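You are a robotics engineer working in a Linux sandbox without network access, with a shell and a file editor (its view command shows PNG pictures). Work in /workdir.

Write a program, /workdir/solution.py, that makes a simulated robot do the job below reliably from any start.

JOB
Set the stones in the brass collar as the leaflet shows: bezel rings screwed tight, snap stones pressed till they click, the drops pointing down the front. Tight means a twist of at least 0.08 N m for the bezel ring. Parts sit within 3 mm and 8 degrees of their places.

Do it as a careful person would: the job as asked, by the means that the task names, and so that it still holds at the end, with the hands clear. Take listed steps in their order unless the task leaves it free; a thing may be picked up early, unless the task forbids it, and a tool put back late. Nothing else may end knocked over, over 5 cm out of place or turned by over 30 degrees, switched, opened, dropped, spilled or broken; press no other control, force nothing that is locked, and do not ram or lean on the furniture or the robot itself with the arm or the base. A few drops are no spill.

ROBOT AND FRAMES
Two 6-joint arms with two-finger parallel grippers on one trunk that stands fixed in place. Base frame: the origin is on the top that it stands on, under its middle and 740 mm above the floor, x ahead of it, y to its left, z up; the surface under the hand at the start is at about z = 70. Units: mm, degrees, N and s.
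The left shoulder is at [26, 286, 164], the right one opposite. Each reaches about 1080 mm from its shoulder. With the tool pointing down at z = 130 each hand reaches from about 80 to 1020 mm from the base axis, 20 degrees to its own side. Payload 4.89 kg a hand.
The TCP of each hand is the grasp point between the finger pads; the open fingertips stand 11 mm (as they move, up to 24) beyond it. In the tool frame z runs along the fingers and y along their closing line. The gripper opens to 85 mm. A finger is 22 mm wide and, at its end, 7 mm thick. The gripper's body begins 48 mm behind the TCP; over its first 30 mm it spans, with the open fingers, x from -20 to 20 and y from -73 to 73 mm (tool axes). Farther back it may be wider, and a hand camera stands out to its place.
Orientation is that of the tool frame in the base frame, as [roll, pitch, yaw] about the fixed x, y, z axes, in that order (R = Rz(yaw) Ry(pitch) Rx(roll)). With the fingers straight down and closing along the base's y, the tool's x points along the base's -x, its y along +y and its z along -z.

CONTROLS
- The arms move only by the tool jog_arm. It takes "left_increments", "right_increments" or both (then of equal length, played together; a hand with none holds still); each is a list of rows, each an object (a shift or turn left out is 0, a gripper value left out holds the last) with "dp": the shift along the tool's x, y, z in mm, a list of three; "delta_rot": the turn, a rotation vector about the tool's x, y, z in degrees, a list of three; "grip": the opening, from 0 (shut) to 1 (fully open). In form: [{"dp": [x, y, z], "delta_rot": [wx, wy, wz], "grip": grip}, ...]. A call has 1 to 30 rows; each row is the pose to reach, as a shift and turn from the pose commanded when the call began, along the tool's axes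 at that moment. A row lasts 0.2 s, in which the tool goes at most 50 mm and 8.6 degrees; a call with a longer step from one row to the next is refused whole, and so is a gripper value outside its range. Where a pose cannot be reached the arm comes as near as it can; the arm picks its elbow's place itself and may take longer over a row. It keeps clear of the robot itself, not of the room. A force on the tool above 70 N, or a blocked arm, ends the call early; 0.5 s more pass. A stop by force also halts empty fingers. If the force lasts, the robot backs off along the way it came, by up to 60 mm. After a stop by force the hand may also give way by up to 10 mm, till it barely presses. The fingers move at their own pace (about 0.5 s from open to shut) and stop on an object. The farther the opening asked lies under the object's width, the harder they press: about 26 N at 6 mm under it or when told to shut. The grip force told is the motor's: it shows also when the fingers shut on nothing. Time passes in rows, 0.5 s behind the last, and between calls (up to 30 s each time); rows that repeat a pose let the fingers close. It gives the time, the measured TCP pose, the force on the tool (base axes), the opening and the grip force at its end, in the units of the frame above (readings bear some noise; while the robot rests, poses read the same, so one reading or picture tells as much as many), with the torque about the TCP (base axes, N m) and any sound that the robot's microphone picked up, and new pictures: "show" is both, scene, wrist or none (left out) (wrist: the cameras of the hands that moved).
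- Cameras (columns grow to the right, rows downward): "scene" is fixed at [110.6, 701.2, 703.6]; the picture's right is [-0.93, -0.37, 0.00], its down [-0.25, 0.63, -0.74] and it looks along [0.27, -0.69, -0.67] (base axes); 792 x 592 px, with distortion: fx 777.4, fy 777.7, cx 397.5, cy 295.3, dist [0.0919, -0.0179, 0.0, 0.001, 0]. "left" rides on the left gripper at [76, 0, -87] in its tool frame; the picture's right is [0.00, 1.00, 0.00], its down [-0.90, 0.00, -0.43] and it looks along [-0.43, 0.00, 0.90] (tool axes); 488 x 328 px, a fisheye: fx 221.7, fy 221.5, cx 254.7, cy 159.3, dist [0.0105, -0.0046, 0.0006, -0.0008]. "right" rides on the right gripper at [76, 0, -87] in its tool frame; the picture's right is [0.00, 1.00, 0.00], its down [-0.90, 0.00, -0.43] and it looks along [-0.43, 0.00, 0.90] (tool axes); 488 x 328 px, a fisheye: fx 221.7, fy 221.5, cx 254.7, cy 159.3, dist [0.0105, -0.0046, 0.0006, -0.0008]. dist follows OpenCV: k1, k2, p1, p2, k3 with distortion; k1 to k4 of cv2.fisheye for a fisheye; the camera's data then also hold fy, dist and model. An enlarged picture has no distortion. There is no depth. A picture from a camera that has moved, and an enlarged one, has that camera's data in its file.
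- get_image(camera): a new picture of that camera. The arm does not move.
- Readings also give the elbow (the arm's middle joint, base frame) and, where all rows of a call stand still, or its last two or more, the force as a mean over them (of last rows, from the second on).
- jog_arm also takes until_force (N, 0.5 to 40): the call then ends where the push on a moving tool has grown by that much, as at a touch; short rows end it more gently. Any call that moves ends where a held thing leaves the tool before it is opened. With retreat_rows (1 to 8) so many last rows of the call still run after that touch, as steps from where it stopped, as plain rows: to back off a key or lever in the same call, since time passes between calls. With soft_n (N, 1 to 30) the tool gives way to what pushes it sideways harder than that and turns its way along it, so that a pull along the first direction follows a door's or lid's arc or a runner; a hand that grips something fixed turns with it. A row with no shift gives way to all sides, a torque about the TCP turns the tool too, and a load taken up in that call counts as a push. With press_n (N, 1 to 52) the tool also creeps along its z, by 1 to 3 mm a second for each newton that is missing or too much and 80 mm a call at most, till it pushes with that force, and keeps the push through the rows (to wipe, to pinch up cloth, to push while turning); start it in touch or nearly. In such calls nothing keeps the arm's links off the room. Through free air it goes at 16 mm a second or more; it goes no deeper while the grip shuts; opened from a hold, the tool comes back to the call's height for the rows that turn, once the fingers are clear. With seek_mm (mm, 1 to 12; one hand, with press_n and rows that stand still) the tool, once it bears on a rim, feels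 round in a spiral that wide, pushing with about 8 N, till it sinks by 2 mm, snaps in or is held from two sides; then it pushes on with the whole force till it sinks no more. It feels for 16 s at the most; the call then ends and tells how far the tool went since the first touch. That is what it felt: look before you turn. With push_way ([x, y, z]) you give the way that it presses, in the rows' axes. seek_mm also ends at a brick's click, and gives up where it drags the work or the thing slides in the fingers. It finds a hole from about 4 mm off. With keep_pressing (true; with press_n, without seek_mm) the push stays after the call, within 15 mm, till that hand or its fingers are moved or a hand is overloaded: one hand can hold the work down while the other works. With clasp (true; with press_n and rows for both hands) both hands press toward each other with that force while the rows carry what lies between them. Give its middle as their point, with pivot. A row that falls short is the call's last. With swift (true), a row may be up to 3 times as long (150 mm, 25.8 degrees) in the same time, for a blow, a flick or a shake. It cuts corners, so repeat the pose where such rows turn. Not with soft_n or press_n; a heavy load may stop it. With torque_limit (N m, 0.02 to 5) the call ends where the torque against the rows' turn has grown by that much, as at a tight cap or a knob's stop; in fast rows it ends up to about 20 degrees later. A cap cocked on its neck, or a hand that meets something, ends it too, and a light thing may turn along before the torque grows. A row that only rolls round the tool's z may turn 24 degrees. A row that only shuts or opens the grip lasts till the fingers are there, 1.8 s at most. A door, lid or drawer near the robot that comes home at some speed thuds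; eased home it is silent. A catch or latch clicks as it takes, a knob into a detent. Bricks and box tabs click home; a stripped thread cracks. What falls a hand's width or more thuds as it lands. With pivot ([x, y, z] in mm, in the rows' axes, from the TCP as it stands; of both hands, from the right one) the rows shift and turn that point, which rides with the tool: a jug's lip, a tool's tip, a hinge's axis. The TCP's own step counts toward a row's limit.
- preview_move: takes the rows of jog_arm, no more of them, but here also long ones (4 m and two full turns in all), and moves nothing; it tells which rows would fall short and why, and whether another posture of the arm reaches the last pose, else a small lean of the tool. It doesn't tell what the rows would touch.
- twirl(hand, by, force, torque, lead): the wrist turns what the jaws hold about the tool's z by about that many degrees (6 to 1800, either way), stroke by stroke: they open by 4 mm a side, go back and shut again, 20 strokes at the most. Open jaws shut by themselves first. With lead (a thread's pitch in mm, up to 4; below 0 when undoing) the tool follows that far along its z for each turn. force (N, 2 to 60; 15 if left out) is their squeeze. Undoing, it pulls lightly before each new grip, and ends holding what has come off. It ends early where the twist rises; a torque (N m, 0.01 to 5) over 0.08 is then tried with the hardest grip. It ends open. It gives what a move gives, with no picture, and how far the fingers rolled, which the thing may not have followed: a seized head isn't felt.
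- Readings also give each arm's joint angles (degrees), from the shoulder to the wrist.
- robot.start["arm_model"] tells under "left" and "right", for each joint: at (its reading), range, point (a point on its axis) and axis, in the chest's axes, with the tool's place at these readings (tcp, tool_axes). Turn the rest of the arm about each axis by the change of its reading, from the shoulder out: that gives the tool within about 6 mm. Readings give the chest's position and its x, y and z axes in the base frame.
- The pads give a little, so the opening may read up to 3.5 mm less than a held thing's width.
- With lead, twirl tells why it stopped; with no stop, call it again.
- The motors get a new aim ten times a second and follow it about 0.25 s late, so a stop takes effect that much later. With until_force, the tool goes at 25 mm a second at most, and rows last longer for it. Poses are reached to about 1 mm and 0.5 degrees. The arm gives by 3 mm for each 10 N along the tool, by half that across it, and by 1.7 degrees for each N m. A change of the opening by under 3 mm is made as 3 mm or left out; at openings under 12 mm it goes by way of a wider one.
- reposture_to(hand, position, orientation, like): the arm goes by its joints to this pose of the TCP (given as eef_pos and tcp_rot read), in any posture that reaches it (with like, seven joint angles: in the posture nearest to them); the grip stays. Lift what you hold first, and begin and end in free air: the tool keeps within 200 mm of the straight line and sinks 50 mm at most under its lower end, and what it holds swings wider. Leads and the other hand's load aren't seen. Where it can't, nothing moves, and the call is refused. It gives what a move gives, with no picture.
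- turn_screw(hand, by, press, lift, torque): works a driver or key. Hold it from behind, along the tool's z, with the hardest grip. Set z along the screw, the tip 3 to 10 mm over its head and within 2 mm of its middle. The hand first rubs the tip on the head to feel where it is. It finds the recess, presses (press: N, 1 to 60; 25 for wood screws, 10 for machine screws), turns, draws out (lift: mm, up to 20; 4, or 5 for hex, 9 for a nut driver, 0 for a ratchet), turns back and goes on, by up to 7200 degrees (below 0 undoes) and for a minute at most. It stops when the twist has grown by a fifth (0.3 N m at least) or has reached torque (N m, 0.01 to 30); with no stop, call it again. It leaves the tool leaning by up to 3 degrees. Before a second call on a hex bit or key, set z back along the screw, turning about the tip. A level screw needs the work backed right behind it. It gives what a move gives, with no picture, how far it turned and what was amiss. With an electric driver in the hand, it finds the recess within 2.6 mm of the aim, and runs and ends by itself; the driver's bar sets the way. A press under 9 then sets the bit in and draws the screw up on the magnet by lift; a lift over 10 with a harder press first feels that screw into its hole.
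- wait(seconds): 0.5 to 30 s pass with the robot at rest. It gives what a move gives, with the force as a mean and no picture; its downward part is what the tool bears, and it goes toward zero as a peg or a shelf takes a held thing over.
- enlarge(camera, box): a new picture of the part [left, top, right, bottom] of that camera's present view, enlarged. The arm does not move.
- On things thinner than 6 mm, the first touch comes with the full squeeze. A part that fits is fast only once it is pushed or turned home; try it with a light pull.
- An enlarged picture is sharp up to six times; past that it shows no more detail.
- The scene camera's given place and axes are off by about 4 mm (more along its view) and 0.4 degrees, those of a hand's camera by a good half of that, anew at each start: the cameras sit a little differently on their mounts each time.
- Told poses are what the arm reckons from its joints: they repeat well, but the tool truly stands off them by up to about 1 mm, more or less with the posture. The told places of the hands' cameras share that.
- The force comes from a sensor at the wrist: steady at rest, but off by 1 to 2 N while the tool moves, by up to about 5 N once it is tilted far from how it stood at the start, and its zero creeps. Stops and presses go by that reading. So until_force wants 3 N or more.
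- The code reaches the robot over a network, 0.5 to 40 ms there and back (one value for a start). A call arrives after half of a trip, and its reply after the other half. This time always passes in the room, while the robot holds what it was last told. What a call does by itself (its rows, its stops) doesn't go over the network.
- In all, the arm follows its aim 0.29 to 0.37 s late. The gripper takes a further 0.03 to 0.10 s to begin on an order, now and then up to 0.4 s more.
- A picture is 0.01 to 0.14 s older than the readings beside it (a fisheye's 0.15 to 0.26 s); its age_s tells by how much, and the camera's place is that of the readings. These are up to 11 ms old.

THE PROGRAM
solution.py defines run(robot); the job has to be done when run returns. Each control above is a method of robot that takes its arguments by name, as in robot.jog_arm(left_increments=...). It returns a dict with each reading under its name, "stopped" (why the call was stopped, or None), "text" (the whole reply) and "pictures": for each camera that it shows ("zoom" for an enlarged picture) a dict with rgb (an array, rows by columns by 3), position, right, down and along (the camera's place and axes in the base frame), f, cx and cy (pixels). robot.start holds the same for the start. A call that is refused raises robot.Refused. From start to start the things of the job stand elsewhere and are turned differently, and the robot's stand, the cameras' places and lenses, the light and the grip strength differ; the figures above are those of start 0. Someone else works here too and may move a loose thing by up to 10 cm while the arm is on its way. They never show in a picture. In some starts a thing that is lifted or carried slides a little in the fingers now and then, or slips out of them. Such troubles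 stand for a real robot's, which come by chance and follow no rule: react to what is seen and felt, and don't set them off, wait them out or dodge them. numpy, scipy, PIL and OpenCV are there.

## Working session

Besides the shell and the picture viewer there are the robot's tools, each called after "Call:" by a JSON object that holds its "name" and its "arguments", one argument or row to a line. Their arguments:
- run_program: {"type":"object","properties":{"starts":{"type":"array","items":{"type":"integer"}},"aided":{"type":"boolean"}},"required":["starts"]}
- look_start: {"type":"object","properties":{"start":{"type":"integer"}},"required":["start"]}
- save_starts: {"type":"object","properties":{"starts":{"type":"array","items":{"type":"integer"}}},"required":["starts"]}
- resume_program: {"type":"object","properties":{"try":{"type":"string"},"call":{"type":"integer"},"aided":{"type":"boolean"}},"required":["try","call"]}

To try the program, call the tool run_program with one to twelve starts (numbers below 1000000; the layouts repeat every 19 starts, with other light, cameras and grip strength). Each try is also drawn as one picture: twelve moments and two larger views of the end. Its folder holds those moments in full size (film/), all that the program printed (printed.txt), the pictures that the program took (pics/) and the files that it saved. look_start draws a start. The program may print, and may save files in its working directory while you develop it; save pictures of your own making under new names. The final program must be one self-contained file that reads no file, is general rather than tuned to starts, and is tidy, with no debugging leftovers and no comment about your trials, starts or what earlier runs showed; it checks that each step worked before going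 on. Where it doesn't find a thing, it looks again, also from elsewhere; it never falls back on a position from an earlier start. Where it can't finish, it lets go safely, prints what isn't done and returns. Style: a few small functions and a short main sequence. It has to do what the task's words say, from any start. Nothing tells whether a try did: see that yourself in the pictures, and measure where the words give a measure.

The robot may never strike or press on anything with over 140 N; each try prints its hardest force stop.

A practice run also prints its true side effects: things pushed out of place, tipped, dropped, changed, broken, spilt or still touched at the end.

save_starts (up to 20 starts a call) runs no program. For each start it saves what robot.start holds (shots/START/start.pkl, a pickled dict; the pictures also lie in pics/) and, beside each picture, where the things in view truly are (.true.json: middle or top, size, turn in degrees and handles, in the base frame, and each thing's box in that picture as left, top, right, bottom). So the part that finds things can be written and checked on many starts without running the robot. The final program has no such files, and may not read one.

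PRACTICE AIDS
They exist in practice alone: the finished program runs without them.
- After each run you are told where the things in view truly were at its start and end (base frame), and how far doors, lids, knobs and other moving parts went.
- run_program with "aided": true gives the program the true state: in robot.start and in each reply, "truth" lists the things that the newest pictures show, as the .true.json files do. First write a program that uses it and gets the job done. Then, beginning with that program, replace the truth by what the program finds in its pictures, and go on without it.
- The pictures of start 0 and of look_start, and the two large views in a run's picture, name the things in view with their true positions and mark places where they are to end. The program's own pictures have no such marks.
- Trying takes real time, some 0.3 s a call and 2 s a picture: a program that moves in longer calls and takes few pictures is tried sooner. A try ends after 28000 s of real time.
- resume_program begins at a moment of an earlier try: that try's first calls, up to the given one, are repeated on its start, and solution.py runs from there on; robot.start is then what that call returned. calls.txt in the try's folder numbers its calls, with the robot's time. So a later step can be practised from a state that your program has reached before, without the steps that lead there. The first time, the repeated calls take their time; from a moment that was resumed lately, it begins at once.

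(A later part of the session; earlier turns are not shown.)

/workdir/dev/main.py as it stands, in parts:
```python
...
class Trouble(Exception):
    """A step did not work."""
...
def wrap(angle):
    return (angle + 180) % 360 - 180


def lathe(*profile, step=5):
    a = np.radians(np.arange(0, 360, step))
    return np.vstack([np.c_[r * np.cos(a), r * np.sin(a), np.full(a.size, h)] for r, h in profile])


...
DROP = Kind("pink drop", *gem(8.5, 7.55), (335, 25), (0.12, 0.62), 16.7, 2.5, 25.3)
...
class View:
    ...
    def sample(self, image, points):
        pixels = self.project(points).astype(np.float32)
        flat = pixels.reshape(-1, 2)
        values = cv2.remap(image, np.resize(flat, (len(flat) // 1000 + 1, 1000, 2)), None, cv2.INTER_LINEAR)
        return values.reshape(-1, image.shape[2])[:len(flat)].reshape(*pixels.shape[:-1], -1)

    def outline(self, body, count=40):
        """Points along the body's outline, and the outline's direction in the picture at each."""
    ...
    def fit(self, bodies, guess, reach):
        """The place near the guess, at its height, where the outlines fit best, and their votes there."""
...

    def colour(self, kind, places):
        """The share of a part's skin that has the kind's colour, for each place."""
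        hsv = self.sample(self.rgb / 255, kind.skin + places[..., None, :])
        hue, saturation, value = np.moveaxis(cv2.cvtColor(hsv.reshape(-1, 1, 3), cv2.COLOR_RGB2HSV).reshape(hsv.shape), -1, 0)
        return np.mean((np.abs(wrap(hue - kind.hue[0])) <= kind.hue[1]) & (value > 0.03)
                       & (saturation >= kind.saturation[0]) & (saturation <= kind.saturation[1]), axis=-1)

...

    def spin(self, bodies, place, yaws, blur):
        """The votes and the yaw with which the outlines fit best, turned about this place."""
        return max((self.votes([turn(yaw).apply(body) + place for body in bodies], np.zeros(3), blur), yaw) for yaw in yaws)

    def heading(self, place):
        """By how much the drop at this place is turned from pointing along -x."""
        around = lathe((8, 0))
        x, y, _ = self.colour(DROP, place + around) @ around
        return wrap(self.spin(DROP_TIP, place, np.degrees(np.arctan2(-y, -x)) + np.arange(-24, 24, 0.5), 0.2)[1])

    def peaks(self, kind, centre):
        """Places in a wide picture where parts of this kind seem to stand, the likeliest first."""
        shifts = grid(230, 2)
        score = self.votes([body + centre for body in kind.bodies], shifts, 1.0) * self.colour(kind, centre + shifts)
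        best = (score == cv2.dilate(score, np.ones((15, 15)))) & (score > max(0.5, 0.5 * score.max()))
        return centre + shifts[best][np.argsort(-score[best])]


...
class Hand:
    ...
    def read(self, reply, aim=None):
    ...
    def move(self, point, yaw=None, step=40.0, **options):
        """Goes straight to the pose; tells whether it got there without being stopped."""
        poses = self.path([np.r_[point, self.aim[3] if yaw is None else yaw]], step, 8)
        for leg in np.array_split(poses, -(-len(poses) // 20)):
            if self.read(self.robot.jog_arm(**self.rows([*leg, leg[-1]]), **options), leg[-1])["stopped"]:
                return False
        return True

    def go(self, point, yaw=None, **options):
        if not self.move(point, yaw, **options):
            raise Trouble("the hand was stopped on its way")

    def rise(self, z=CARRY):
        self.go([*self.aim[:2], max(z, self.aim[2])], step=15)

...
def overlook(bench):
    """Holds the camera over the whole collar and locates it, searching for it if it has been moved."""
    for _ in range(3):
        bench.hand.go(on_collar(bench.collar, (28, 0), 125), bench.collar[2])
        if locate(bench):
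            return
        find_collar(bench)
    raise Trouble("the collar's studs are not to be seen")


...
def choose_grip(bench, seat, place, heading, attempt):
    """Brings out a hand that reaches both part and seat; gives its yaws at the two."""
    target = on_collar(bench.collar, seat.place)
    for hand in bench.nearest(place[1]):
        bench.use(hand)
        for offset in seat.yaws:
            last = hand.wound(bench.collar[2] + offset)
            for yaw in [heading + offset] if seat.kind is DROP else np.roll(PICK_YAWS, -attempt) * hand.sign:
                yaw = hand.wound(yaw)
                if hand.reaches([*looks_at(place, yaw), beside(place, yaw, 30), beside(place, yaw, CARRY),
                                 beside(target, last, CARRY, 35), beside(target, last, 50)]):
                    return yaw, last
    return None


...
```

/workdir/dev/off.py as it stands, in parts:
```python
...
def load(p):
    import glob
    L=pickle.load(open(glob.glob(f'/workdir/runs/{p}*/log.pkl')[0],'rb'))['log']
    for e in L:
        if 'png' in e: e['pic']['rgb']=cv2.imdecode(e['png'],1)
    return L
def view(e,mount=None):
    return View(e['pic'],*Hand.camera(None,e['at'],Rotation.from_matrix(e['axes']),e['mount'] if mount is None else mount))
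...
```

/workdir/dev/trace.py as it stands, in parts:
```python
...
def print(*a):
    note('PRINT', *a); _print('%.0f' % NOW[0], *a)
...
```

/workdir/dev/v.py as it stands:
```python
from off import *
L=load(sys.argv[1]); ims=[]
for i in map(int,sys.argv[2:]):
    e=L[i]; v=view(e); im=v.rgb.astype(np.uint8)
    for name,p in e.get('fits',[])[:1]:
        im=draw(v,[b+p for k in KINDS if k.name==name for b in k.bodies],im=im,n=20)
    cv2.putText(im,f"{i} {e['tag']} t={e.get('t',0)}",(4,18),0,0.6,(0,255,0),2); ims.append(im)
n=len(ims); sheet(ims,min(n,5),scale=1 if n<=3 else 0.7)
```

Call:
{"name": "run_program", "arguments": {
  "starts": [0,1]
}}

```text
start 0: the program ran to its end; ended at 1390 s after 879 calls; force stops 0; side effects: none; picture: runs/017_start0/film.png
truly, at the start (base frame, mm): turquoise stone middle [271.0, 192.0, 12.0], turned -109.0 degrees; lapis stone middle [356.0, 268.0, 12.0], turned -109.0 degrees; turquoise stone middle [287.0, 239.0, 12.0], turned -109.0 degrees; bezel ring middle [410.0, 254.0, 11.0], turned -109.0 degrees; bezel ring middle [392.0, 202.0, 11.0], turned -109.0 degrees; bezel ring middle [374.0, 150.0, 11.0], turned -109.0 degrees; pink drop snap stone middle [205.0, -303.0, 10.0], turned -77.0 degrees; pink drop snap stone middle [216.0, -352.0, 10.0], turned -77.0 degrees; red snap stone middle [231.0, -400.0, 10.0], turned -77.0 degrees; red snap stone middle [291.0, -283.0, 10.0], turned -77.0 degrees; pearl snap stone middle [302.0, -332.0, 10.0], turned -77.0 degrees; pearl snap stone middle [314.0, -381.0, 10.0], turned -77.0 degrees; leaflet middle [638.0, -45.0, 203.0], turned -89.0 degrees; amethyst stone middle [323.0, 173.0, 12.0], turned -109.0 degrees; stone tray middle [339.0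, 221.0, 5.0], turned -109.0 degrees; jade stone middle [304.0, 286.0, 12.0], turned -109.0 degrees
truly, at the end (base frame, mm): turquoise stone middle [267.0, -106.0, 32.0], turned -118.0 degrees; lapis stone middle [251.0, -49.0, 32.0], turned -117.0 degrees; turquoise stone middle [271.0, 7.0, 32.0], turned -110.0 degrees; bezel ring middle [251.0, -48.0, 31.0], turned -111.0 degrees; bezel ring middle [271.0, 7.0, 31.0], turned -110.0 degrees; bezel ring middle [267.0, -105.0, 31.0], turned -108.0 degrees; pink drop snap stone middle [229.0, -13.0, 30.0], turned -93.0 degrees; pink drop snap stone middle [216.0, -352.0, 10.0], turned -77.0 degrees; red snap stone middle [231.0, -400.0, 10.0], turned -77.0 degrees; red snap stone middle [291.0, -283.0, 10.0], turned -77.0 degrees; pearl snap stone middle [302.0, -332.0, 10.0], turned -77.0 degrees; pearl snap stone middle [314.0, -381.0, 10.0], turned -77.0 degrees
666 right pink drop: none is to be seen within reach
789 right pink drop: none is to be seen within reach
938 right pink drop: none is to be seen within reach
1069 right pink drop: the fingers did not close on it
1112 right pink drop: the fingers did not close on it
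1253 right pink drop: none is to be seen within reach
1374 right pink drop: none is to be seen within reach
1382 Stopped: giving up on the right pink drop
1390 Not done: right pink drop
1390 Not done: left red stone
1390 Not done: right red stone
1390 Not done: left pearl
1390 Not done: right pearl
sim 1390 s, real 1424 s, 184 pictures

start 1: the program ran to its end; ended at 799 s after 471 calls; force stops 0; side effects: none; picture: runs/017_start1/film.png
truly, at the start (base frame, mm): turquoise stone middle [169.0, 170.0, 12.0], turned -93.0 degrees; lapis stone middle [230.0, 267.0, 12.0], turned -93.0 degrees; turquoise stone middle [172.0, 220.0, 12.0], turned -93.0 degrees; bezel ring middle [286.0, 269.0, 11.0], turned -93.0 degrees; bezel ring middle [283.0, 214.0, 11.0], turned -93.0 degrees; bezel ring middle [279.0, 159.0, 11.0], turned -93.0 degrees; pink drop snap stone middle [241.0, -244.0, 10.0], turned -90.0 degrees; pink drop snap stone middle [240.0, -294.0, 10.0], turned -90.0 degrees; red snap stone middle [244.0, -344.0, 10.0], turned -90.0 degrees; red snap stone middle [329.0, -244.0, 10.0], turned -90.0 degrees; pearl snap stone middle [329.0, -294.0, 10.0], turned -90.0 degrees; pearl snap stone middle [329.0, -344.0, 10.0], turned -90.0 degrees; leaflet middle [632.0, -59.0, 203.0], turned -90.0 degrees; setting tray middle [284.0, -294.0, 5.0], turned -90.0 degrees; brass collar middle [310.0, -50.0, 25.0], turned -90.0 degrees; leaflet middle [873.0, -50.0, 203.0], turned 90.0 degrees
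truly, at the end (base frame, mm): turquoise stone middle [265.0, -104.0, 32.0], turned -95.0 degrees; lapis stone middle [250.0, -47.0, 32.0], turned -97.0 degrees; turquoise stone middle [272.0, 8.0, 32.0], turned -90.0 degrees; bezel ring middle [249.0, -47.0, 31.0], turned -97.0 degrees; bezel ring middle [271.0, 8.0, 31.0], turned -99.0 degrees; bezel ring middle [264.0, -105.0, 31.0], turned -97.0 degrees; pink drop snap stone middle [224.0, -80.0, 30.0], turned -92.0 degrees; pink drop snap stone middle [228.0, -11.0, 30.0], turned -94.0 degrees; red snap stone middle [297.0, -126.0, 30.0], turned -94.0 degrees; red snap stone middle [306.0, 25.0, 30.0], turned -93.0 degrees; pearl snap stone middle [335.0, 24.0, 30.0], turned 175.0 degrees; pearl snap stone middle [326.0, -129.0, 30.0], turned 178.0 degrees
sim 799 s, real 890 s, 110 pictures
```

```bash
cd /workdir; grep -v "NONE\|measure\|grip<" runs/017_start1/trace.txt | cut -c1-200 | sed -n '1,400p' | grep -v "^$" | tail -92
```

```text
 320.6    part #60 seated bezel ring [269.52   6.84  25.6 ] d [-0.12 -0.57] votes 0.92 col 1.00  
 378.8    l screw_tight<set_part<w<run [269.3   7.5  53.8] yaw -141.9 gap 49.2 F [0.0, -0.2, 0.3] fingers rolled: 688.0 | strokes: 6 | stopped: the twist at the wrist rose to the torque asked for 
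 380.1 set_part DONE left bezel ring
 384.6 locate (True, 'left', array([310.07, -50.2 ,  -2.86]), 61)
 388.1    peaks #62 bezel ring [([280.0, 158.0], 1.19, 1.0)]
 388.1 choose_grip ('left', (np.int64(0), np.float64(-2.8601898527216463)))
 403.0 pick_up [ 0.59  0.   30.3 ]
 406.1 locate (True, 'left', array([310.5 , -50.37,  -2.82]), 65)
 406.1    part #66 lower_onto bezel ring [ 298.54 -106.35   45.5 ] d [0.07 0.22] votes 0.82 col 1.00  
 412.8    l move<touch<touch<lower_onto [ 265.1 -105.3   56.2] yaw -2.8 gap 33.3 F [0.8, -1.0, 1.3] stopped in row 9 (left hand): TOUCH 
 412.8    DEPTH bezel ring 25.9 xy [-0.14 -0.41]
 415.4    part #67 seated bezel ring [ 265.09 -105.2    25.6 ] d [ 0.21 -0.56] votes 0.99 col 1.00  
 474.0    l screw_tight<set_part<w<run [ 265.3 -104.2   53. ] yaw -140.9 gap 49.2 F [0.0, 0.1, 0.6] fingers rolled: 689.0 | strokes: 6 | stopped: the twist at the wrist rose to the torque asked for 
 475.3 set_part DONE right bezel ring
 479.8 locate (True, 'left', array([310.55, -49.92,  -2.96]), 68)
 490.6    peaks #69 pink drop [([244.0, -294.0], 0.99, 1.0), ([246.0, -244.0], 1.03, 0.92)]
 500.0 choose_grip ('left', (np.float64(-17.439574103974223), np.float64(-20.96340136983673)))
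 520.7 pick_up [-0.53  0.   27.  ]
 523.8 locate (True, 'left', array([310.74, -49.84,  -2.85]), 72)
 523.8    part #73 lower_onto pink drop [264.7  -23.72  49.1 ] d [0.   0.27] votes 0.54 col 0.88 head -2.5 
 532.4    l move<touch<touch<lower_onto [230.6 -11.6  52.4] yaw -21.4 gap 16.8 F [0.0, 0.3, 1.0] stopped in row 8 (left hand): TOUCH 
 532.4    DEPTH pink drop 25.4 xy [-0.18 -0.1 ]
 535.1    part #74 seated pink drop [231.21 -11.33  25.3 ] d [-0.07  0.1 ] votes 0.52 col 1.00 head -4.7 
 540.9    l move<touch<touch<press_home [231.4 -11.2  61.4] yaw -21.4 gap 0.0 F [-0.6, 0.1, 2.1] stopped in row 8 (left hand): TOUCH 
 543.2    l press_home<set_part<w<run [231.6 -11.4  60. ] yaw -21.4 gap 0.0 F [-2.4, 5.1, 24.4] heard: snap 
 544.5    l move<go<rise<press_home [231.  -11.   67.8] yaw -21.4 gap 0.0 F [-0.1, 0.1, 0.7]  off 8.2
 544.5 set_part DONE left pink drop
 546.2 locate (True, 'left', array([310.5 , -49.77,  -2.96]), 75)
 557.0    peaks #76 pink drop [([244.0, -244.0], 0.91, 1.0)]
 557.0 choose_grip ('right', (np.float64(16.417520401628906), np.float64(15.035934734357568)))
 576.4 pick_up [-0.1 -0.  26.8]
 578.6 locate (True, 'right', array([311.84, -49.33,  -2.96]), 79)
 578.6    part #80 lower_onto pink drop [261.26 -69.71  48.9 ] d [0.41 0.02] votes 0.57 col 0.96 head -3.8 
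 589.6    r move<touch<touch<lower_onto [228.4 -79.   51.8] yaw 15.5 gap 16.8 F [-0.1, 0.4, 0.6] stopped in row 9 (right hand): TOUCH 
 589.6    DEPTH pink drop 25.0 xy [-0.06  0.58]
 592.2    part #81 seated pink drop [228.33 -78.67  25.3 ] d [-0.57  0.84] votes 0.47 col 1.00 head -2.2 
 597.9    r move<touch<touch<press_home [228.4 -78.7  62. ] yaw 16.0 gap 0.0 F [-0.2, 0.2, 1.0] stopped in row 7 (right hand): TOUCH 
 600.2    r press_home<set_part<w<run [228.4 -78.7  60.3] yaw 16.0 gap 0.0 F [-5.6, -4.8, 26.2] heard: snap 
 601.5    r move<go<rise<press_home [228.3 -79.1  67.7] yaw 16.0 gap 0.0 F [-0.3, 0.1, -0.6]  off 8.3
 601.5 set_part DONE right pink drop
 603.2 locate (True, 'right', array([311.38, -49.54,  -3.18]), 82)
 605.9    peaks #83 red stone [([244.0, -344.0], 1.19, 0.96), ([330.0, -244.0], 1.13, 0.92)]
 605.9 choose_grip ('right', (np.int64(0), np.float64(-3.1808452895150197)))
 621.1 pick_up [-0.23  0.   26.4 ]
 624.2 locate (True, 'right', array([311.31, -49.32,  -3.18]), 86)
 624.2    part #87 lower_onto red stone [342.62  24.83  49.3 ] d [ 0.03 -0.04] votes 0.86 col 0.96  
 634.1    r move<touch<touch<lower_onto [307.3  25.6  51.7] yaw -3.2 gap 16.8 F [-0.3, 0.5, 0.8] stopped in row 9 (right hand): TOUCH 
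 634.1    DEPTH red stone 25.3 xy [ 0.78 -0.8 ]
 636.7    part #88 seated red stone [307.76  25.71  25.3 ] d [ 0.93 -0.72] votes 0.64 col 0.92  
 641.9    r move<touch<touch<press_home [307.6  26.3  61.9] yaw -3.2 gap 0.0 F [-0.2, 0.2, 1.4] stopped in row 8 (right hand): TOUCH 
 644.2    r press_home<set_part<w<run [307.7  26.3  60.3] yaw -3.2 gap 0.0 F [-4.8, -3.7, 23.6] heard: snap 
 645.5    r move<go<rise<press_home [307.3  26.   66.6] yaw -3.2 gap 0.0 F [-0.3, 0.4, -0.4]  off 9.4
 645.5 set_part DONE left red stone
 647.0 locate (True, 'right', array([311.41, -50.94,  -3.58]), 89)
 649.8    peaks #90 red stone [([244.0, -344.0], 1.19, 0.96)]
 658.9 choose_grip ('left', (np.int64(0), np.float64(-3.577227029331965)))
 674.8 pick_up [-0.86 -0.   26.1 ]
 677.7 locate (True, 'left', array([310.99, -50.72,  -3.67]), 93)
 677.7    part #94 lower_onto red stone [ 333.04 -128.13   49.6 ] d [-0.27  0.18] votes 0.76 col 0.96  
 684.4    l move<touch<touch<lower_onto [ 297.2 -125.5   51.3] yaw -3.5 gap 16.8 F [-0.6, 0.7, 1.5] stopped in row 9 (left hand): TOUCH 
 684.4    DEPTH red stone 25.2 xy [0.33 0.07]
 687.0    part #95 seated red stone [ 297.72 -125.24   25.3 ] d [0.21 0.16] votes 0.69 col 0.92  
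 692.0    l move<touch<touch<press_home [ 297.3 -125.5   61.2] yaw -3.5 gap 0.0 F [-0.4, 0.3, 2.0] stopped in row 9 (left hand): TOUCH 
 694.3    l press_home<set_part<w<run [ 297.2 -125.6   59.7] yaw -3.5 gap 0.0 F [-4.6, 5.8, 23.4] heard: snap 
 695.6    l move<go<rise<press_home [ 297.1 -125.6   66.9] yaw -3.5 gap 0.0 F [-0.4, 0.2, 0.3]  off 9.1
 695.6 set_part DONE right red stone
 697.1 locate (True, 'left', array([310.83, -50.88,  -3.63]), 96)
 707.7    peaks #97 pearl [([330.0, -294.0], 1.41, 1.0), ([330.0, -344.0], 1.37, 1.0)]
 707.7 choose_grip ('right', (np.int64(0), np.float64(-93.63202734390455)))
 722.7 pick_up [-0.48  0.   26.8 ]
 726.0 locate (True, 'right', array([311.43, -50.58,  -3.63]), 100)
 726.0    part #101 lower_onto pearl [333.39 -11.37  49.6 ] d [-0.03 -0.14] votes 0.71 col 0.88  
 736.2    r move<touch<touch<lower_onto [336.   25.4  52.2] yaw -93.7 gap 13.9 F [-0.1, 0.4, 0.7] stopped in row 10 (right hand): TOUCH 
 736.2    DEPTH pearl 25.4 xy [-0.22  0.2 ]
 738.8    part #102 seated pearl [335.48  24.77  25.3 ] d [-0.73  0.14] votes 0.96 col 1.00  
 743.5    r move<touch<touch<press_home [335.8  24.4  61.8] yaw -93.7 gap 0.0 F [-0.6, 0.3, 1.3] stopped in row 7 (right hand): TOUCH 
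 745.8    r press_home<set_part<w<run [335.7  24.6  60.4] yaw -93.7 gap 0.0 F [-5.7, -5.4, 26.0] heard: snap 
 747.1    r move<go<rise<press_home [335.9  24.5  66.3] yaw -93.7 gap 0.0 F [-0.5, 0.6, -0.6]  off 9.7
 747.1 set_part DONE left pearl
 750.4 locate (True, 'right', array([312.07, -50.22,  -3.63]), 103)
 753.0    peaks #104 pearl [([328.0, -344.0], 1.33, 1.0), ([102.0, -378.0], 0.74, 1.0)]
 753.0 choose_grip ('right', (np.int64(0), np.float64(-93.63202734390455)))
 768.0 pick_up [-0.67  0.   26.9 ]
 771.3 locate (True, 'right', array([311.79, -50.11,  -3.63]), 107)
 771.3    part #108 lower_onto pearl [ 324.25 -163.57   49.2 ] d [-0.06 -0.11] votes 0.92 col 1.00  
 781.1    r move<touch<touch<lower_onto [ 327.3 -127.4   52.4] yaw -93.4 gap 13.9 F [-0.2, 0.7, 0.6] stopped in row 8 (right hand): TOUCH 
 781.1    DEPTH pearl 25.5 xy [ 0.39 -0.32]
 783.7    part #109 seated pearl [ 326.28 -128.42   25.3 ] d [-0.58 -0.56] votes 0.84 col 1.00  
 788.5    r move<touch<touch<press_home [ 325.9 -128.    62. ] yaw -93.4 gap 0.0 F [-0.1, 0.3, 1.2] stopped in row 8 (right hand): TOUCH 
 790.8    r press_home<set_part<w<run [ 326.3 -127.9   60.3] yaw -93.4 gap 0.0 F [-6.0, -2.8, 23.3] heard: snap 
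 792.1    r move<go<rise<press_home [ 326.1 -128.3   67.5] yaw -93.9 gap 0.0 F [-0.1, 0.0, -0.7]  off 8.5
 792.1 set_part DONE right pearl
```

View /workdir/runs/017_start1/film.png

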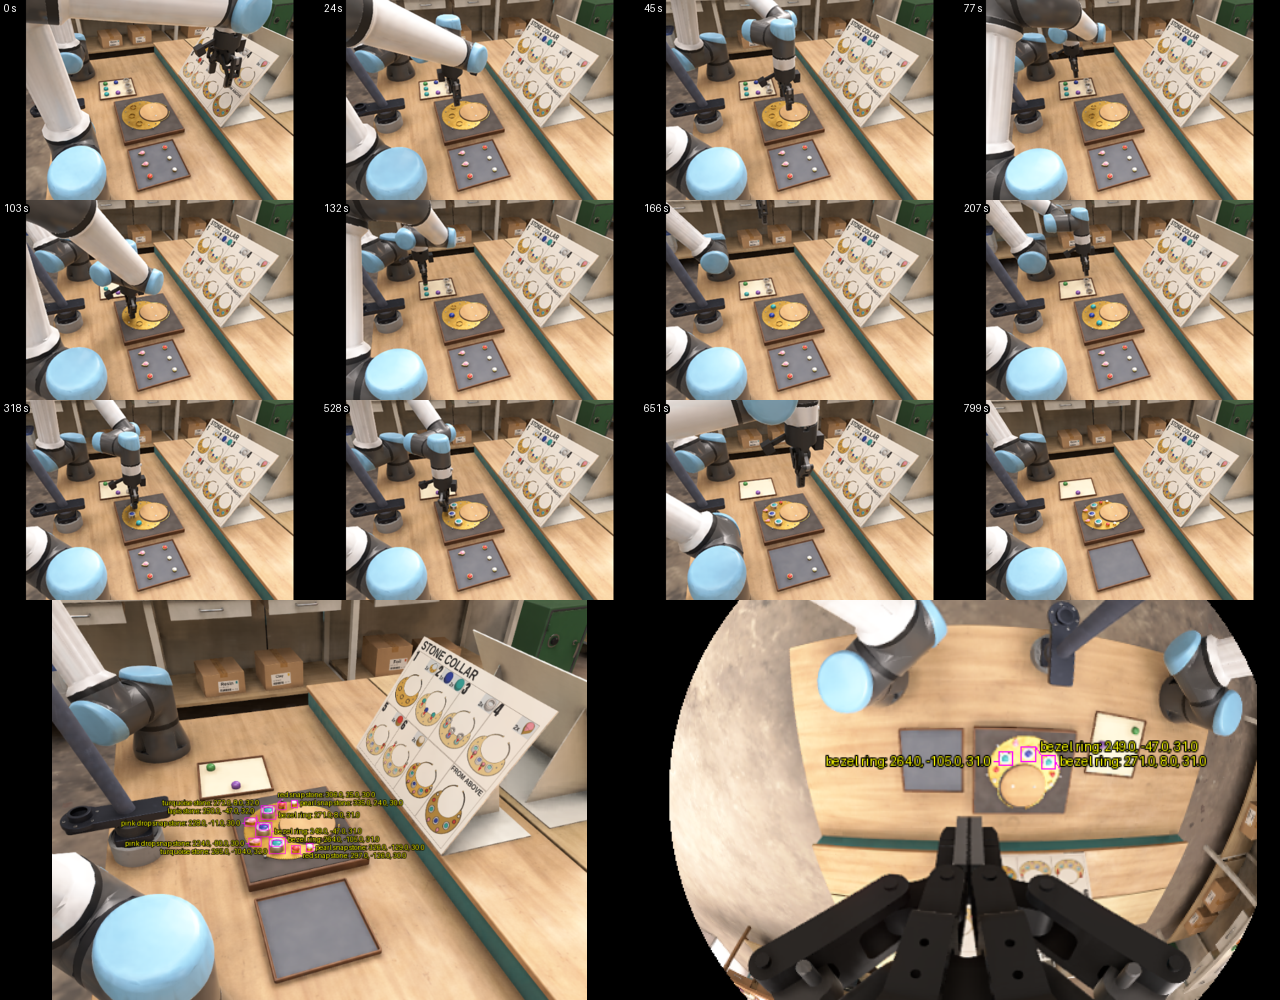

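```bash
cd /workdir; awk '$1>470' runs/017_start0/trace.txt | grep -v "NONE" | cut -c1-230 | grep -v "^$" | sed -n '1,200p' | awk '$1<720 || ($1>935 && $1<1115)' | head -70; grep -c preview runs/017_start0/calls.txt
```

```text
 477.5 choose_grip ('left', (np.float64(-4.569792478923034), np.float64(-20.065935211425284)))
 482.9    part #73 measure pink drop [ 209.4  -302.31    4.  ] d [ 1.4  -0.31] votes 1.19 col 1.00 head -6.5 
 482.9    part #74 measure pink drop [ 208.6 -302.     4. ] d [-0.8   0.32] votes 0.77 col 1.00 head 13.4 
 482.9    part #73 measure pink drop [ 210.43 -303.67    0.  ] d [ 2.43 -1.67] votes 1.05 col 1.00 head 2.2 
 482.9    part #74 measure pink drop [ 210.79 -301.81    0.  ] d [0.36 1.86] votes 0.68 col 1.00 head 14.3 
 482.9    part #73 measure pink drop [ 204.72 -295.61   21.  ] d [-3.28  6.39] votes 0.89 col 1.00 head -66.1 
 482.9    part #74 measure pink drop [ 199.02 -301.89   21.  ] d [-5.7  -6.28] votes 0.58 col 1.00 head 1.6 
 482.9    part #73 measure pink drop [ 203.91 -294.21   24.  ] d [-4.09  7.79] votes 0.80 col 1.00 head -63.8 
 482.9    part #74 measure pink drop [ 197.12 -300.83   24.  ] d [-6.78 -6.62] votes 0.50 col 1.00 head 8.7 
 482.9    part #73 measure pink drop [ 202.78 -292.41   28.  ] d [-5.22  9.59] votes 0.72 col 1.00 head -55.5 
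 482.9    part #74 measure pink drop [ 194.88 -300.56   28.  ] d [-7.9  -8.14] votes 0.46 col 1.00 head 9.1 
 490.1    l grip<pick_up<w<fetch [ 207.3 -301.8   76.3] yaw -4.6 gap 28.3 F [-0.2, -0.7, -0.2]  off 0.8
 495.9    l grip<pick_up<w<fetch [ 209.  -301.9   30.7] yaw -4.6 gap 16.8 F [0.0, -1.0, 0.3]  off 0.5
 497.6 pick_up [ 0.35 -0.   26.7 ]
 500.9 locate (True, 'left', array([312.28, -50.51,  -2.04]), 75)
 500.9    part #76 lower_onto pink drop [265.63 -25.02  49.4 ] d [0.47 0.07] votes 0.49 col 0.83 head -1.5 
 511.7    l move<touch<touch<lower_onto [232.5 -13.4  51.9] yaw -20.5 gap 16.8 F [-0.3, -1.1, 0.4] stopped in row 9 (left hand): TOUCH 
 511.7    DEPTH pink drop 25.2 xy [ 0.25 -0.  ]
 513.0    l grip<let_go<set_part<w [232.4 -13.4  51.8] yaw -20.5 gap 23.7 F [-0.2, -0.8, -0.1]  off 0.1
 514.3    part #77 seated pink drop [232.14 -13.3   25.3 ] d [-0.15 -0.09] votes 0.46 col 1.00 head -3.3 
 517.0    l grip<press_home<set_part<w [231.9 -13.2  75.7] yaw -20.5 gap 0.0 F [0.0, -1.2, -0.1]  off 0.7
 520.2    l move<touch<touch<press_home [232.3 -13.2  61.4] yaw -20.6 gap 0.0 F [-0.7, -1.0, 0.7] stopped in row 8 (left hand): TOUCH 
 522.5    l press_home<set_part<w<run [232.5 -13.2  59.5] yaw -20.6 gap 0.0 F [-4.3, 5.1, 24.6] heard: snap 
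 523.8    l move<go<rise<press_home [232.6 -13.2  67.9] yaw -20.6 gap 0.0 F [-0.7, -1.0, -0.3]  off 8.1
 523.8 set_part DONE left pink drop
 525.4 locate (True, 'left', array([311.71, -50.47,  -2.01]), 78)
 536.1    peaks #79 pink drop [([220.0, -352.0], 0.94, 1.0)]
 545.5 choose_grip ('left', (np.float64(-147.75093737355633), np.float64(-164.01416024473139)))
 551.8    part #80 measure pink drop [ 219.86 -350.92    4.  ] d [-0.14  1.08] votes 1.26 col 1.00 head -71.8 
 551.8    part #81 measure pink drop [ 219.33 -351.06    4.  ] d [-0.54 -0.14] votes 1.25 col 1.00 head -132.8 
 551.8    part #80 measure pink drop [ 219.96 -352.72    0.  ] d [-0.04 -0.72] votes 1.07 col 1.00 head -66.9 
 551.8    part #81 measure pink drop [ 217.68 -351.72    0.  ] d [-2.28  1.  ] votes 1.01 col 1.00 head -124.8 
 551.8    part #80 measure pink drop [ 219.28 -343.31   21.  ] d [-0.72  8.69] votes 0.86 col 0.92 head -88.3 
 551.8    part #81 measure pink drop [ 225.92 -347.23   21.  ] d [ 6.64 -3.92] votes 0.77 col 0.92 head -138.1 
 551.8    part #80 measure pink drop [ 219.24 -341.47   24.  ] d [-0.76 10.53] votes 0.80 col 0.96 head -81.3 
 551.8    part #81 measure pink drop [ 227.04 -346.41   24.  ] d [ 7.8  -4.94] votes 0.71 col 0.92 head -138.8 
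 551.8    part #80 measure pink drop [ 219.24 -339.35   28.  ] d [-0.76 12.65] votes 0.72 col 0.96 head -83.9 
 551.8    part #81 measure pink drop [ 227.81 -344.75   28.  ] d [ 8.58 -5.4 ] votes 0.46 col 0.83 head -177.1 
 562.4    peaks #82 pink drop [([232.0, -14.0], 0.83, 1.0)]
 566.0    peaks #83 pink drop []
 576.5    peaks #84 pink drop [([220.0, -352.0], 1.01, 1.0)]
 586.3 choose_grip ('left', (np.float64(-149.17063633433588), np.float64(-164.01416024473139)))
 592.7    part #85 measure pink drop [ 220.09 -350.92    4.  ] d [0.09 1.08] votes 1.25 col 1.00 head -72.8 
 592.7    part #86 measure pink drop [ 219.21 -350.66    4.  ] d [-0.88  0.26] votes 1.26 col 1.00 head -135.9 
 592.7    part #85 measure pink drop [ 220.09 -352.59    0.  ] d [ 0.09 -0.59] votes 1.08 col 1.00 head -65.2 
 592.7    part #86 measure pink drop [ 217.57 -351.33    0.  ] d [-2.52  1.26] votes 0.99 col 1.00 head -124.0 
 592.7    part #85 measure pink drop [ 219.73 -343.23   21.  ] d [-0.27  8.77] votes 0.87 col 0.92 head -87.6 
 592.7    part #86 measure pink drop [ 225.75 -346.97   21.  ] d [ 6.02 -3.74] votes 0.77 col 0.92 head -150.3 
 592.7    part #85 measure pink drop [ 219.68 -341.47   24.  ] d [-0.32 10.53] votes 0.80 col 0.92 head -81.1 
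 592.7    part #86 measure pink drop [ 226.82 -346.29   24.  ] d [ 7.14 -4.82] votes 0.69 col 0.88 head -151.0 
 592.7    part #85 measure pink drop [ 219.82 -339.26   28.  ] d [-0.18 12.74] votes 0.73 col 0.96 head -85.2 
 592.7    part #86 measure pink drop [ 228.24 -345.06   28.  ] d [ 8.42 -5.8 ] votes 0.60 col 0.75 head -152.0 
 611.2    peaks #87 pink drop [([220.0, -350.0], 0.99, 0.83), ([234.0, -6.0], 0.66, 1.0)]
 621.0 choose_grip ('left', (np.float64(-162.3114522034615), np.float64(-164.01416024473139)))
 628.8    part #88 measure pink drop [ 219.96 -350.72    4.  ] d [-0.04 -0.72] votes 1.25 col 1.00 head -85.1 
 628.8    part #89 measure pink drop [ 219.56 -351.04    4.  ] d [-0.4  -0.32] votes 1.25 col 1.00 head -147.2 
 628.8    part #88 measure pink drop [ 219.55 -352.43    0.  ] d [-0.45 -2.43] votes 1.07 col 1.00 head -72.2 
 628.8    part #89 measure pink drop [ 217.73 -351.33    0.  ] d [-1.82  1.1 ] votes 1.00 col 1.00 head 173.1 
 628.8    part #88 measure pink drop [ 221.48 -343.25   21.  ] d [1.48 6.75] votes 0.86 col 0.92 head -96.1 
 628.8    part #89 measure pink drop [ 226.76 -348.77   21.  ] d [ 5.28 -5.52] votes 0.75 col 0.92 head -174.9 
 628.8    part #88 measure pink drop [ 221.84 -342.21   24.  ] d [1.84 7.79] votes 0.79 col 0.88 head -114.2 
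 628.8    part #89 measure pink drop [ 228.46 -348.79   24.  ] d [ 6.62 -6.58] votes 0.70 col 0.92 head -143.9 
 628.8    part #88 measure pink drop [ 222.38 -340.82   28.  ] d [2.38 9.18] votes 0.70 col 0.75 head -99.7 
 628.8    part #89 measure pink drop [ 230.54 -348.5    28.  ] d [ 8.16 -7.68] votes 0.62 col 0.75 head -137.4 
 648.8    peaks #90 pink drop [([228.0, -8.0], 0.67, 1.0)]
 660.0    peaks #91 pink drop [([236.0, -22.0], 0.74, 0.92)]
 662.9    peaks #92 pink drop [([228.0, -20.0], 0.72, 1.0)]
 666.2    peaks #93 pink drop []
 666.2 PRINT right pink drop: none is to be seen within reach
 668.8    l grip<let_go<put_aside<set_part [380.5 399.2 330.1] yaw 0.0 gap 23.9 F [-0.9, -0.8, -0.8]  off 0.9
202
```

```bash
cd /workdir/dev; grep -B8 "did not close" ../runs/017_start0/trace.txt | grep -v NONE | cut -c1-200 | head -12;  python v.py 017_start0 73 74 80 81 76 77 79 87
```

```text
1058.6    part #143 measure pink drop [ 209.88 -349.66   24.  ] d [-10.12   2.34] votes 0.66 col 1.00 head 1.9 
1058.6    part #144 measure pink drop [ 211.34 -358.14   24.  ] d [ 1.46 -8.48] votes 0.56 col 1.00 head 69.7 
1058.6    part #143 measure pink drop [ 207.72 -348.44   28.  ] d [-12.28   3.56] votes 0.61 col 1.00 head 9.2 
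1064.0    l grip<pick_up<w<fetch [ 220.5 -352.2   76.6] yaw 44.5 gap 28.1 F [-0.2, -0.5, -1.1]  off 0.8
1066.6    l move<go<pick_up<w [ 220.  -351.    65.3] yaw 37.9 gap 28.1 F [-0.7, -0.3, -0.1]  off 34.8
1067.8    l grip<pick_up<w<fetch [ 220.  -351.    65.2] yaw 37.9 gap 0.0 F [-0.3, -0.2, -0.5]  off 0.1
1069.3    l grip<pick_up<w<fetch [ 220.  -351.    65.1] yaw 37.9 gap 28.1 F [-0.6, -0.1, -0.2]  off 0.2
1069.3 PRINT right pink drop: the fingers did not close on it
--
1100.5    part #148 measure pink drop [ 210.14 -348.74   24.  ] d [-9.86  1.26] votes 0.68 col 1.00 head 5.5 
1100.5    part #149 measure pink drop [ 211.3  -357.06   24.  ] d [ 1.16 -8.32] votes 0.56 col 0.88 head 78.0 
1100.5    part #148 measure pink drop [ 208.16 -348.51   28.  ] d [-11.84   1.49] votes 0.62 col 1.00 head -2.8 
```

View /workdir/pics/a.png

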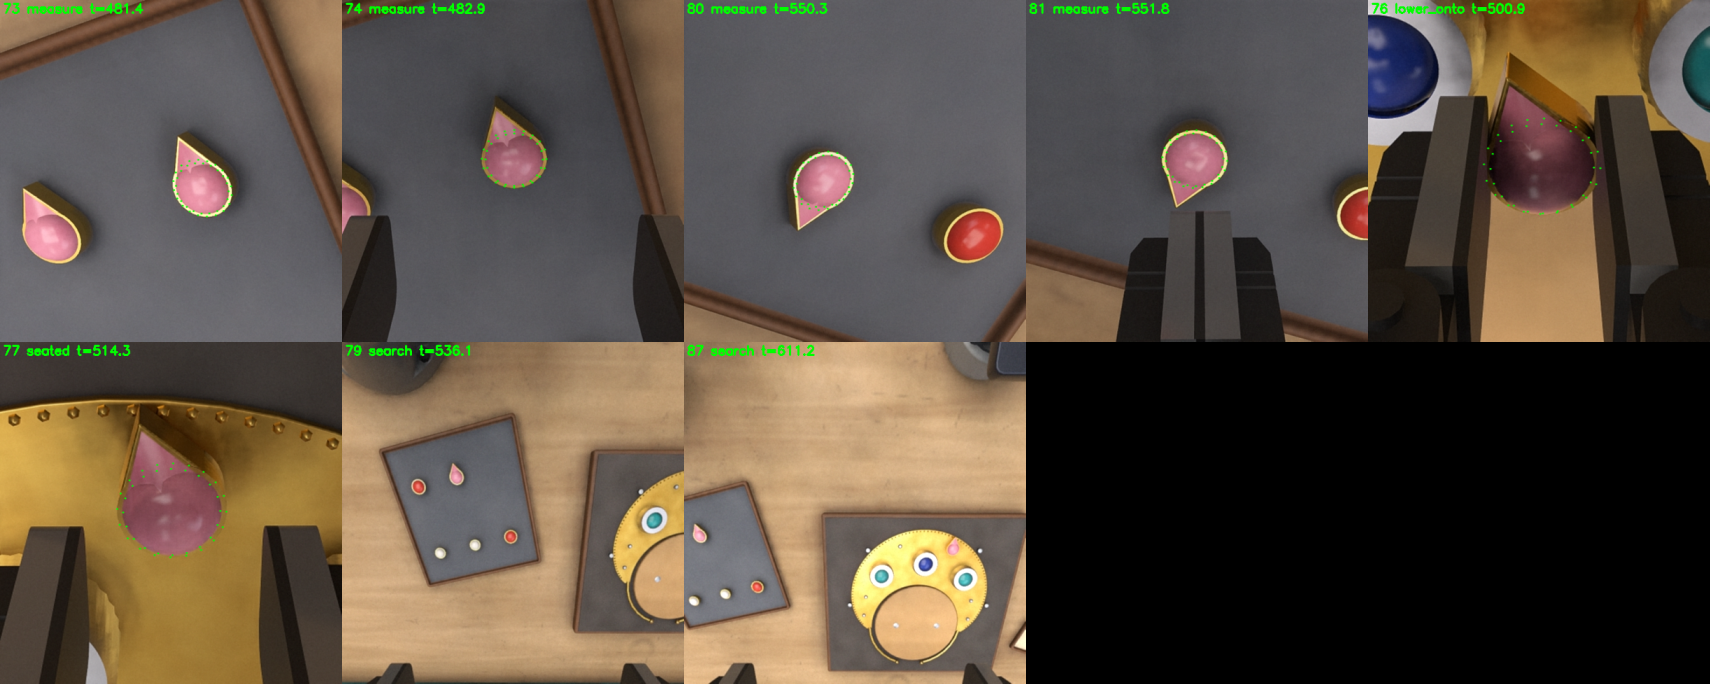

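```bash
cd /workdir/dev; python - <<'E'
s=open('main.py').read()
def rep(a,b,n=1):
    global s
    assert s.count(a)>=1,a
    s=s.replace(a,b)
a=s.index("    def colour("); b=s.index("    def spin(")
s=s[:a]+'''    def matches(self, kind, points):
        """Whether each point has the kind's colour."""
        rgb = self.sample(self.rgb / 255, points)
        hue, saturation, value = np.moveaxis(cv2.cvtColor(rgb.reshape(-1, 1, 3), cv2.COLOR_RGB2HSV).reshape(rgb.shape), -1, 0)
        return ((np.abs(wrap(hue - kind.hue[0])) <= kind.hue[1]) & (value > 0.03)
                & (saturation >= kind.saturation[0]) & (saturation <= kind.saturation[1]))

    def colour(self, kind, places):
        """The share of a part's skin that has the kind's colour, for each place."""
        return self.matches(kind, kind.skin + places[..., None, :]).mean(-1)

    def part(self, kind, guess, reach):
        """Where a part of this kind stands near the guess, or None. A grey one needs a clearer outline."""
        place, votes = self.fit(kind.bodies, guess, reach)
        return place if votes > (0.35 if kind.saturation[0] else 0.55) and self.colour(kind, place) > 0.5 else None

'''+s[b:]
rep('''        around = lathe((8, 0))
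        x, y, _ = self.colour(DROP, place + around) @ around
''','''        around = lathe((9.5, 8.5), (10.5, 8.5), (11.5, 8.5))
        x, y, _ = self.matches(DROP, place + around) @ around
''')
rep("np.arange(-24, 24, 0.5)","np.arange(-15, 15, 0.5)")
rep('''        if not self.move(point, yaw, **options):
            raise Trouble("the hand was stopped on its way")''','''        if not self.move(point, yaw, **options) or np.linalg.norm(point - self.at) > 3.5:
            raise Trouble("the hand did not get where it was sent")''')
rep('''        self.go([*self.aim[:2], max(z, self.aim[2])], step=15)''','''        for _ in range(3):
            if self.at[2] < z - 2:
                self.move([*self.aim[:2], z], step=15)''')
rep("        for offset in seat.yaws:","        for offset in np.roll(seat.yaws, -attempt):")
open('main.py','w').write(s)
E
cat > t7.py <<'E'
from off import *
for r in ('017_start0','017_start1'):
  L=load(r)
  out=[]
  for i,e in enumerate(L[:100]):
    v=view(e)
    for name,p in e.get('fits',[])[:1]:
        if name=='pink drop': out.append((i,e['tag'][:4],round(float(v.heading(p)),1)))
    if e['tag']=='search' and e['P'][1]<0 and i>60:
        out.append((i,'search',[round(float(v.heading(v.fit(DROP.bodies,p,3)[0])),1) for p in v.peaks(DROP,e['P'])]))
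  print(out)
E
python t7.py;  cat main.py trace.py > ../solution.py
```

```text
[(72, 'search', [13.8, 13.3]), (73, 'meas', 13.0), (74, 'meas', 13.0), (76, 'lowe', -1.5), (77, 'seat', -3.5), (79, 'search', [14.0]), (80, 'meas', 13.0), (81, 'meas', 13.1), (84, 'search', [12.5]), (85, 'meas', 13.0), (86, 'meas', 13.3), (87, 'search', [14.0, -2.0]), (88, 'meas', 12.7), (89, 'meas', 12.8), (90, 'search', [-2.5]), (95, 'seat', 173.5), (98, 'search', [15.0]), (99, 'meas', 12.7)]
[(69, 'search', [0.5, -0.9]), (70, 'meas', -0.7), (71, 'meas', -0.7), (73, 'lowe', -2.3), (74, 'seat', -4.6), (76, 'search', [-1.4]), (77, 'meas', -0.2), (78, 'meas', -0.5), (80, 'lowe', -4.1), (81, 'seat', -2.2), (83, 'search', []), (90, 'search', []), (97, 'search', [])]
```

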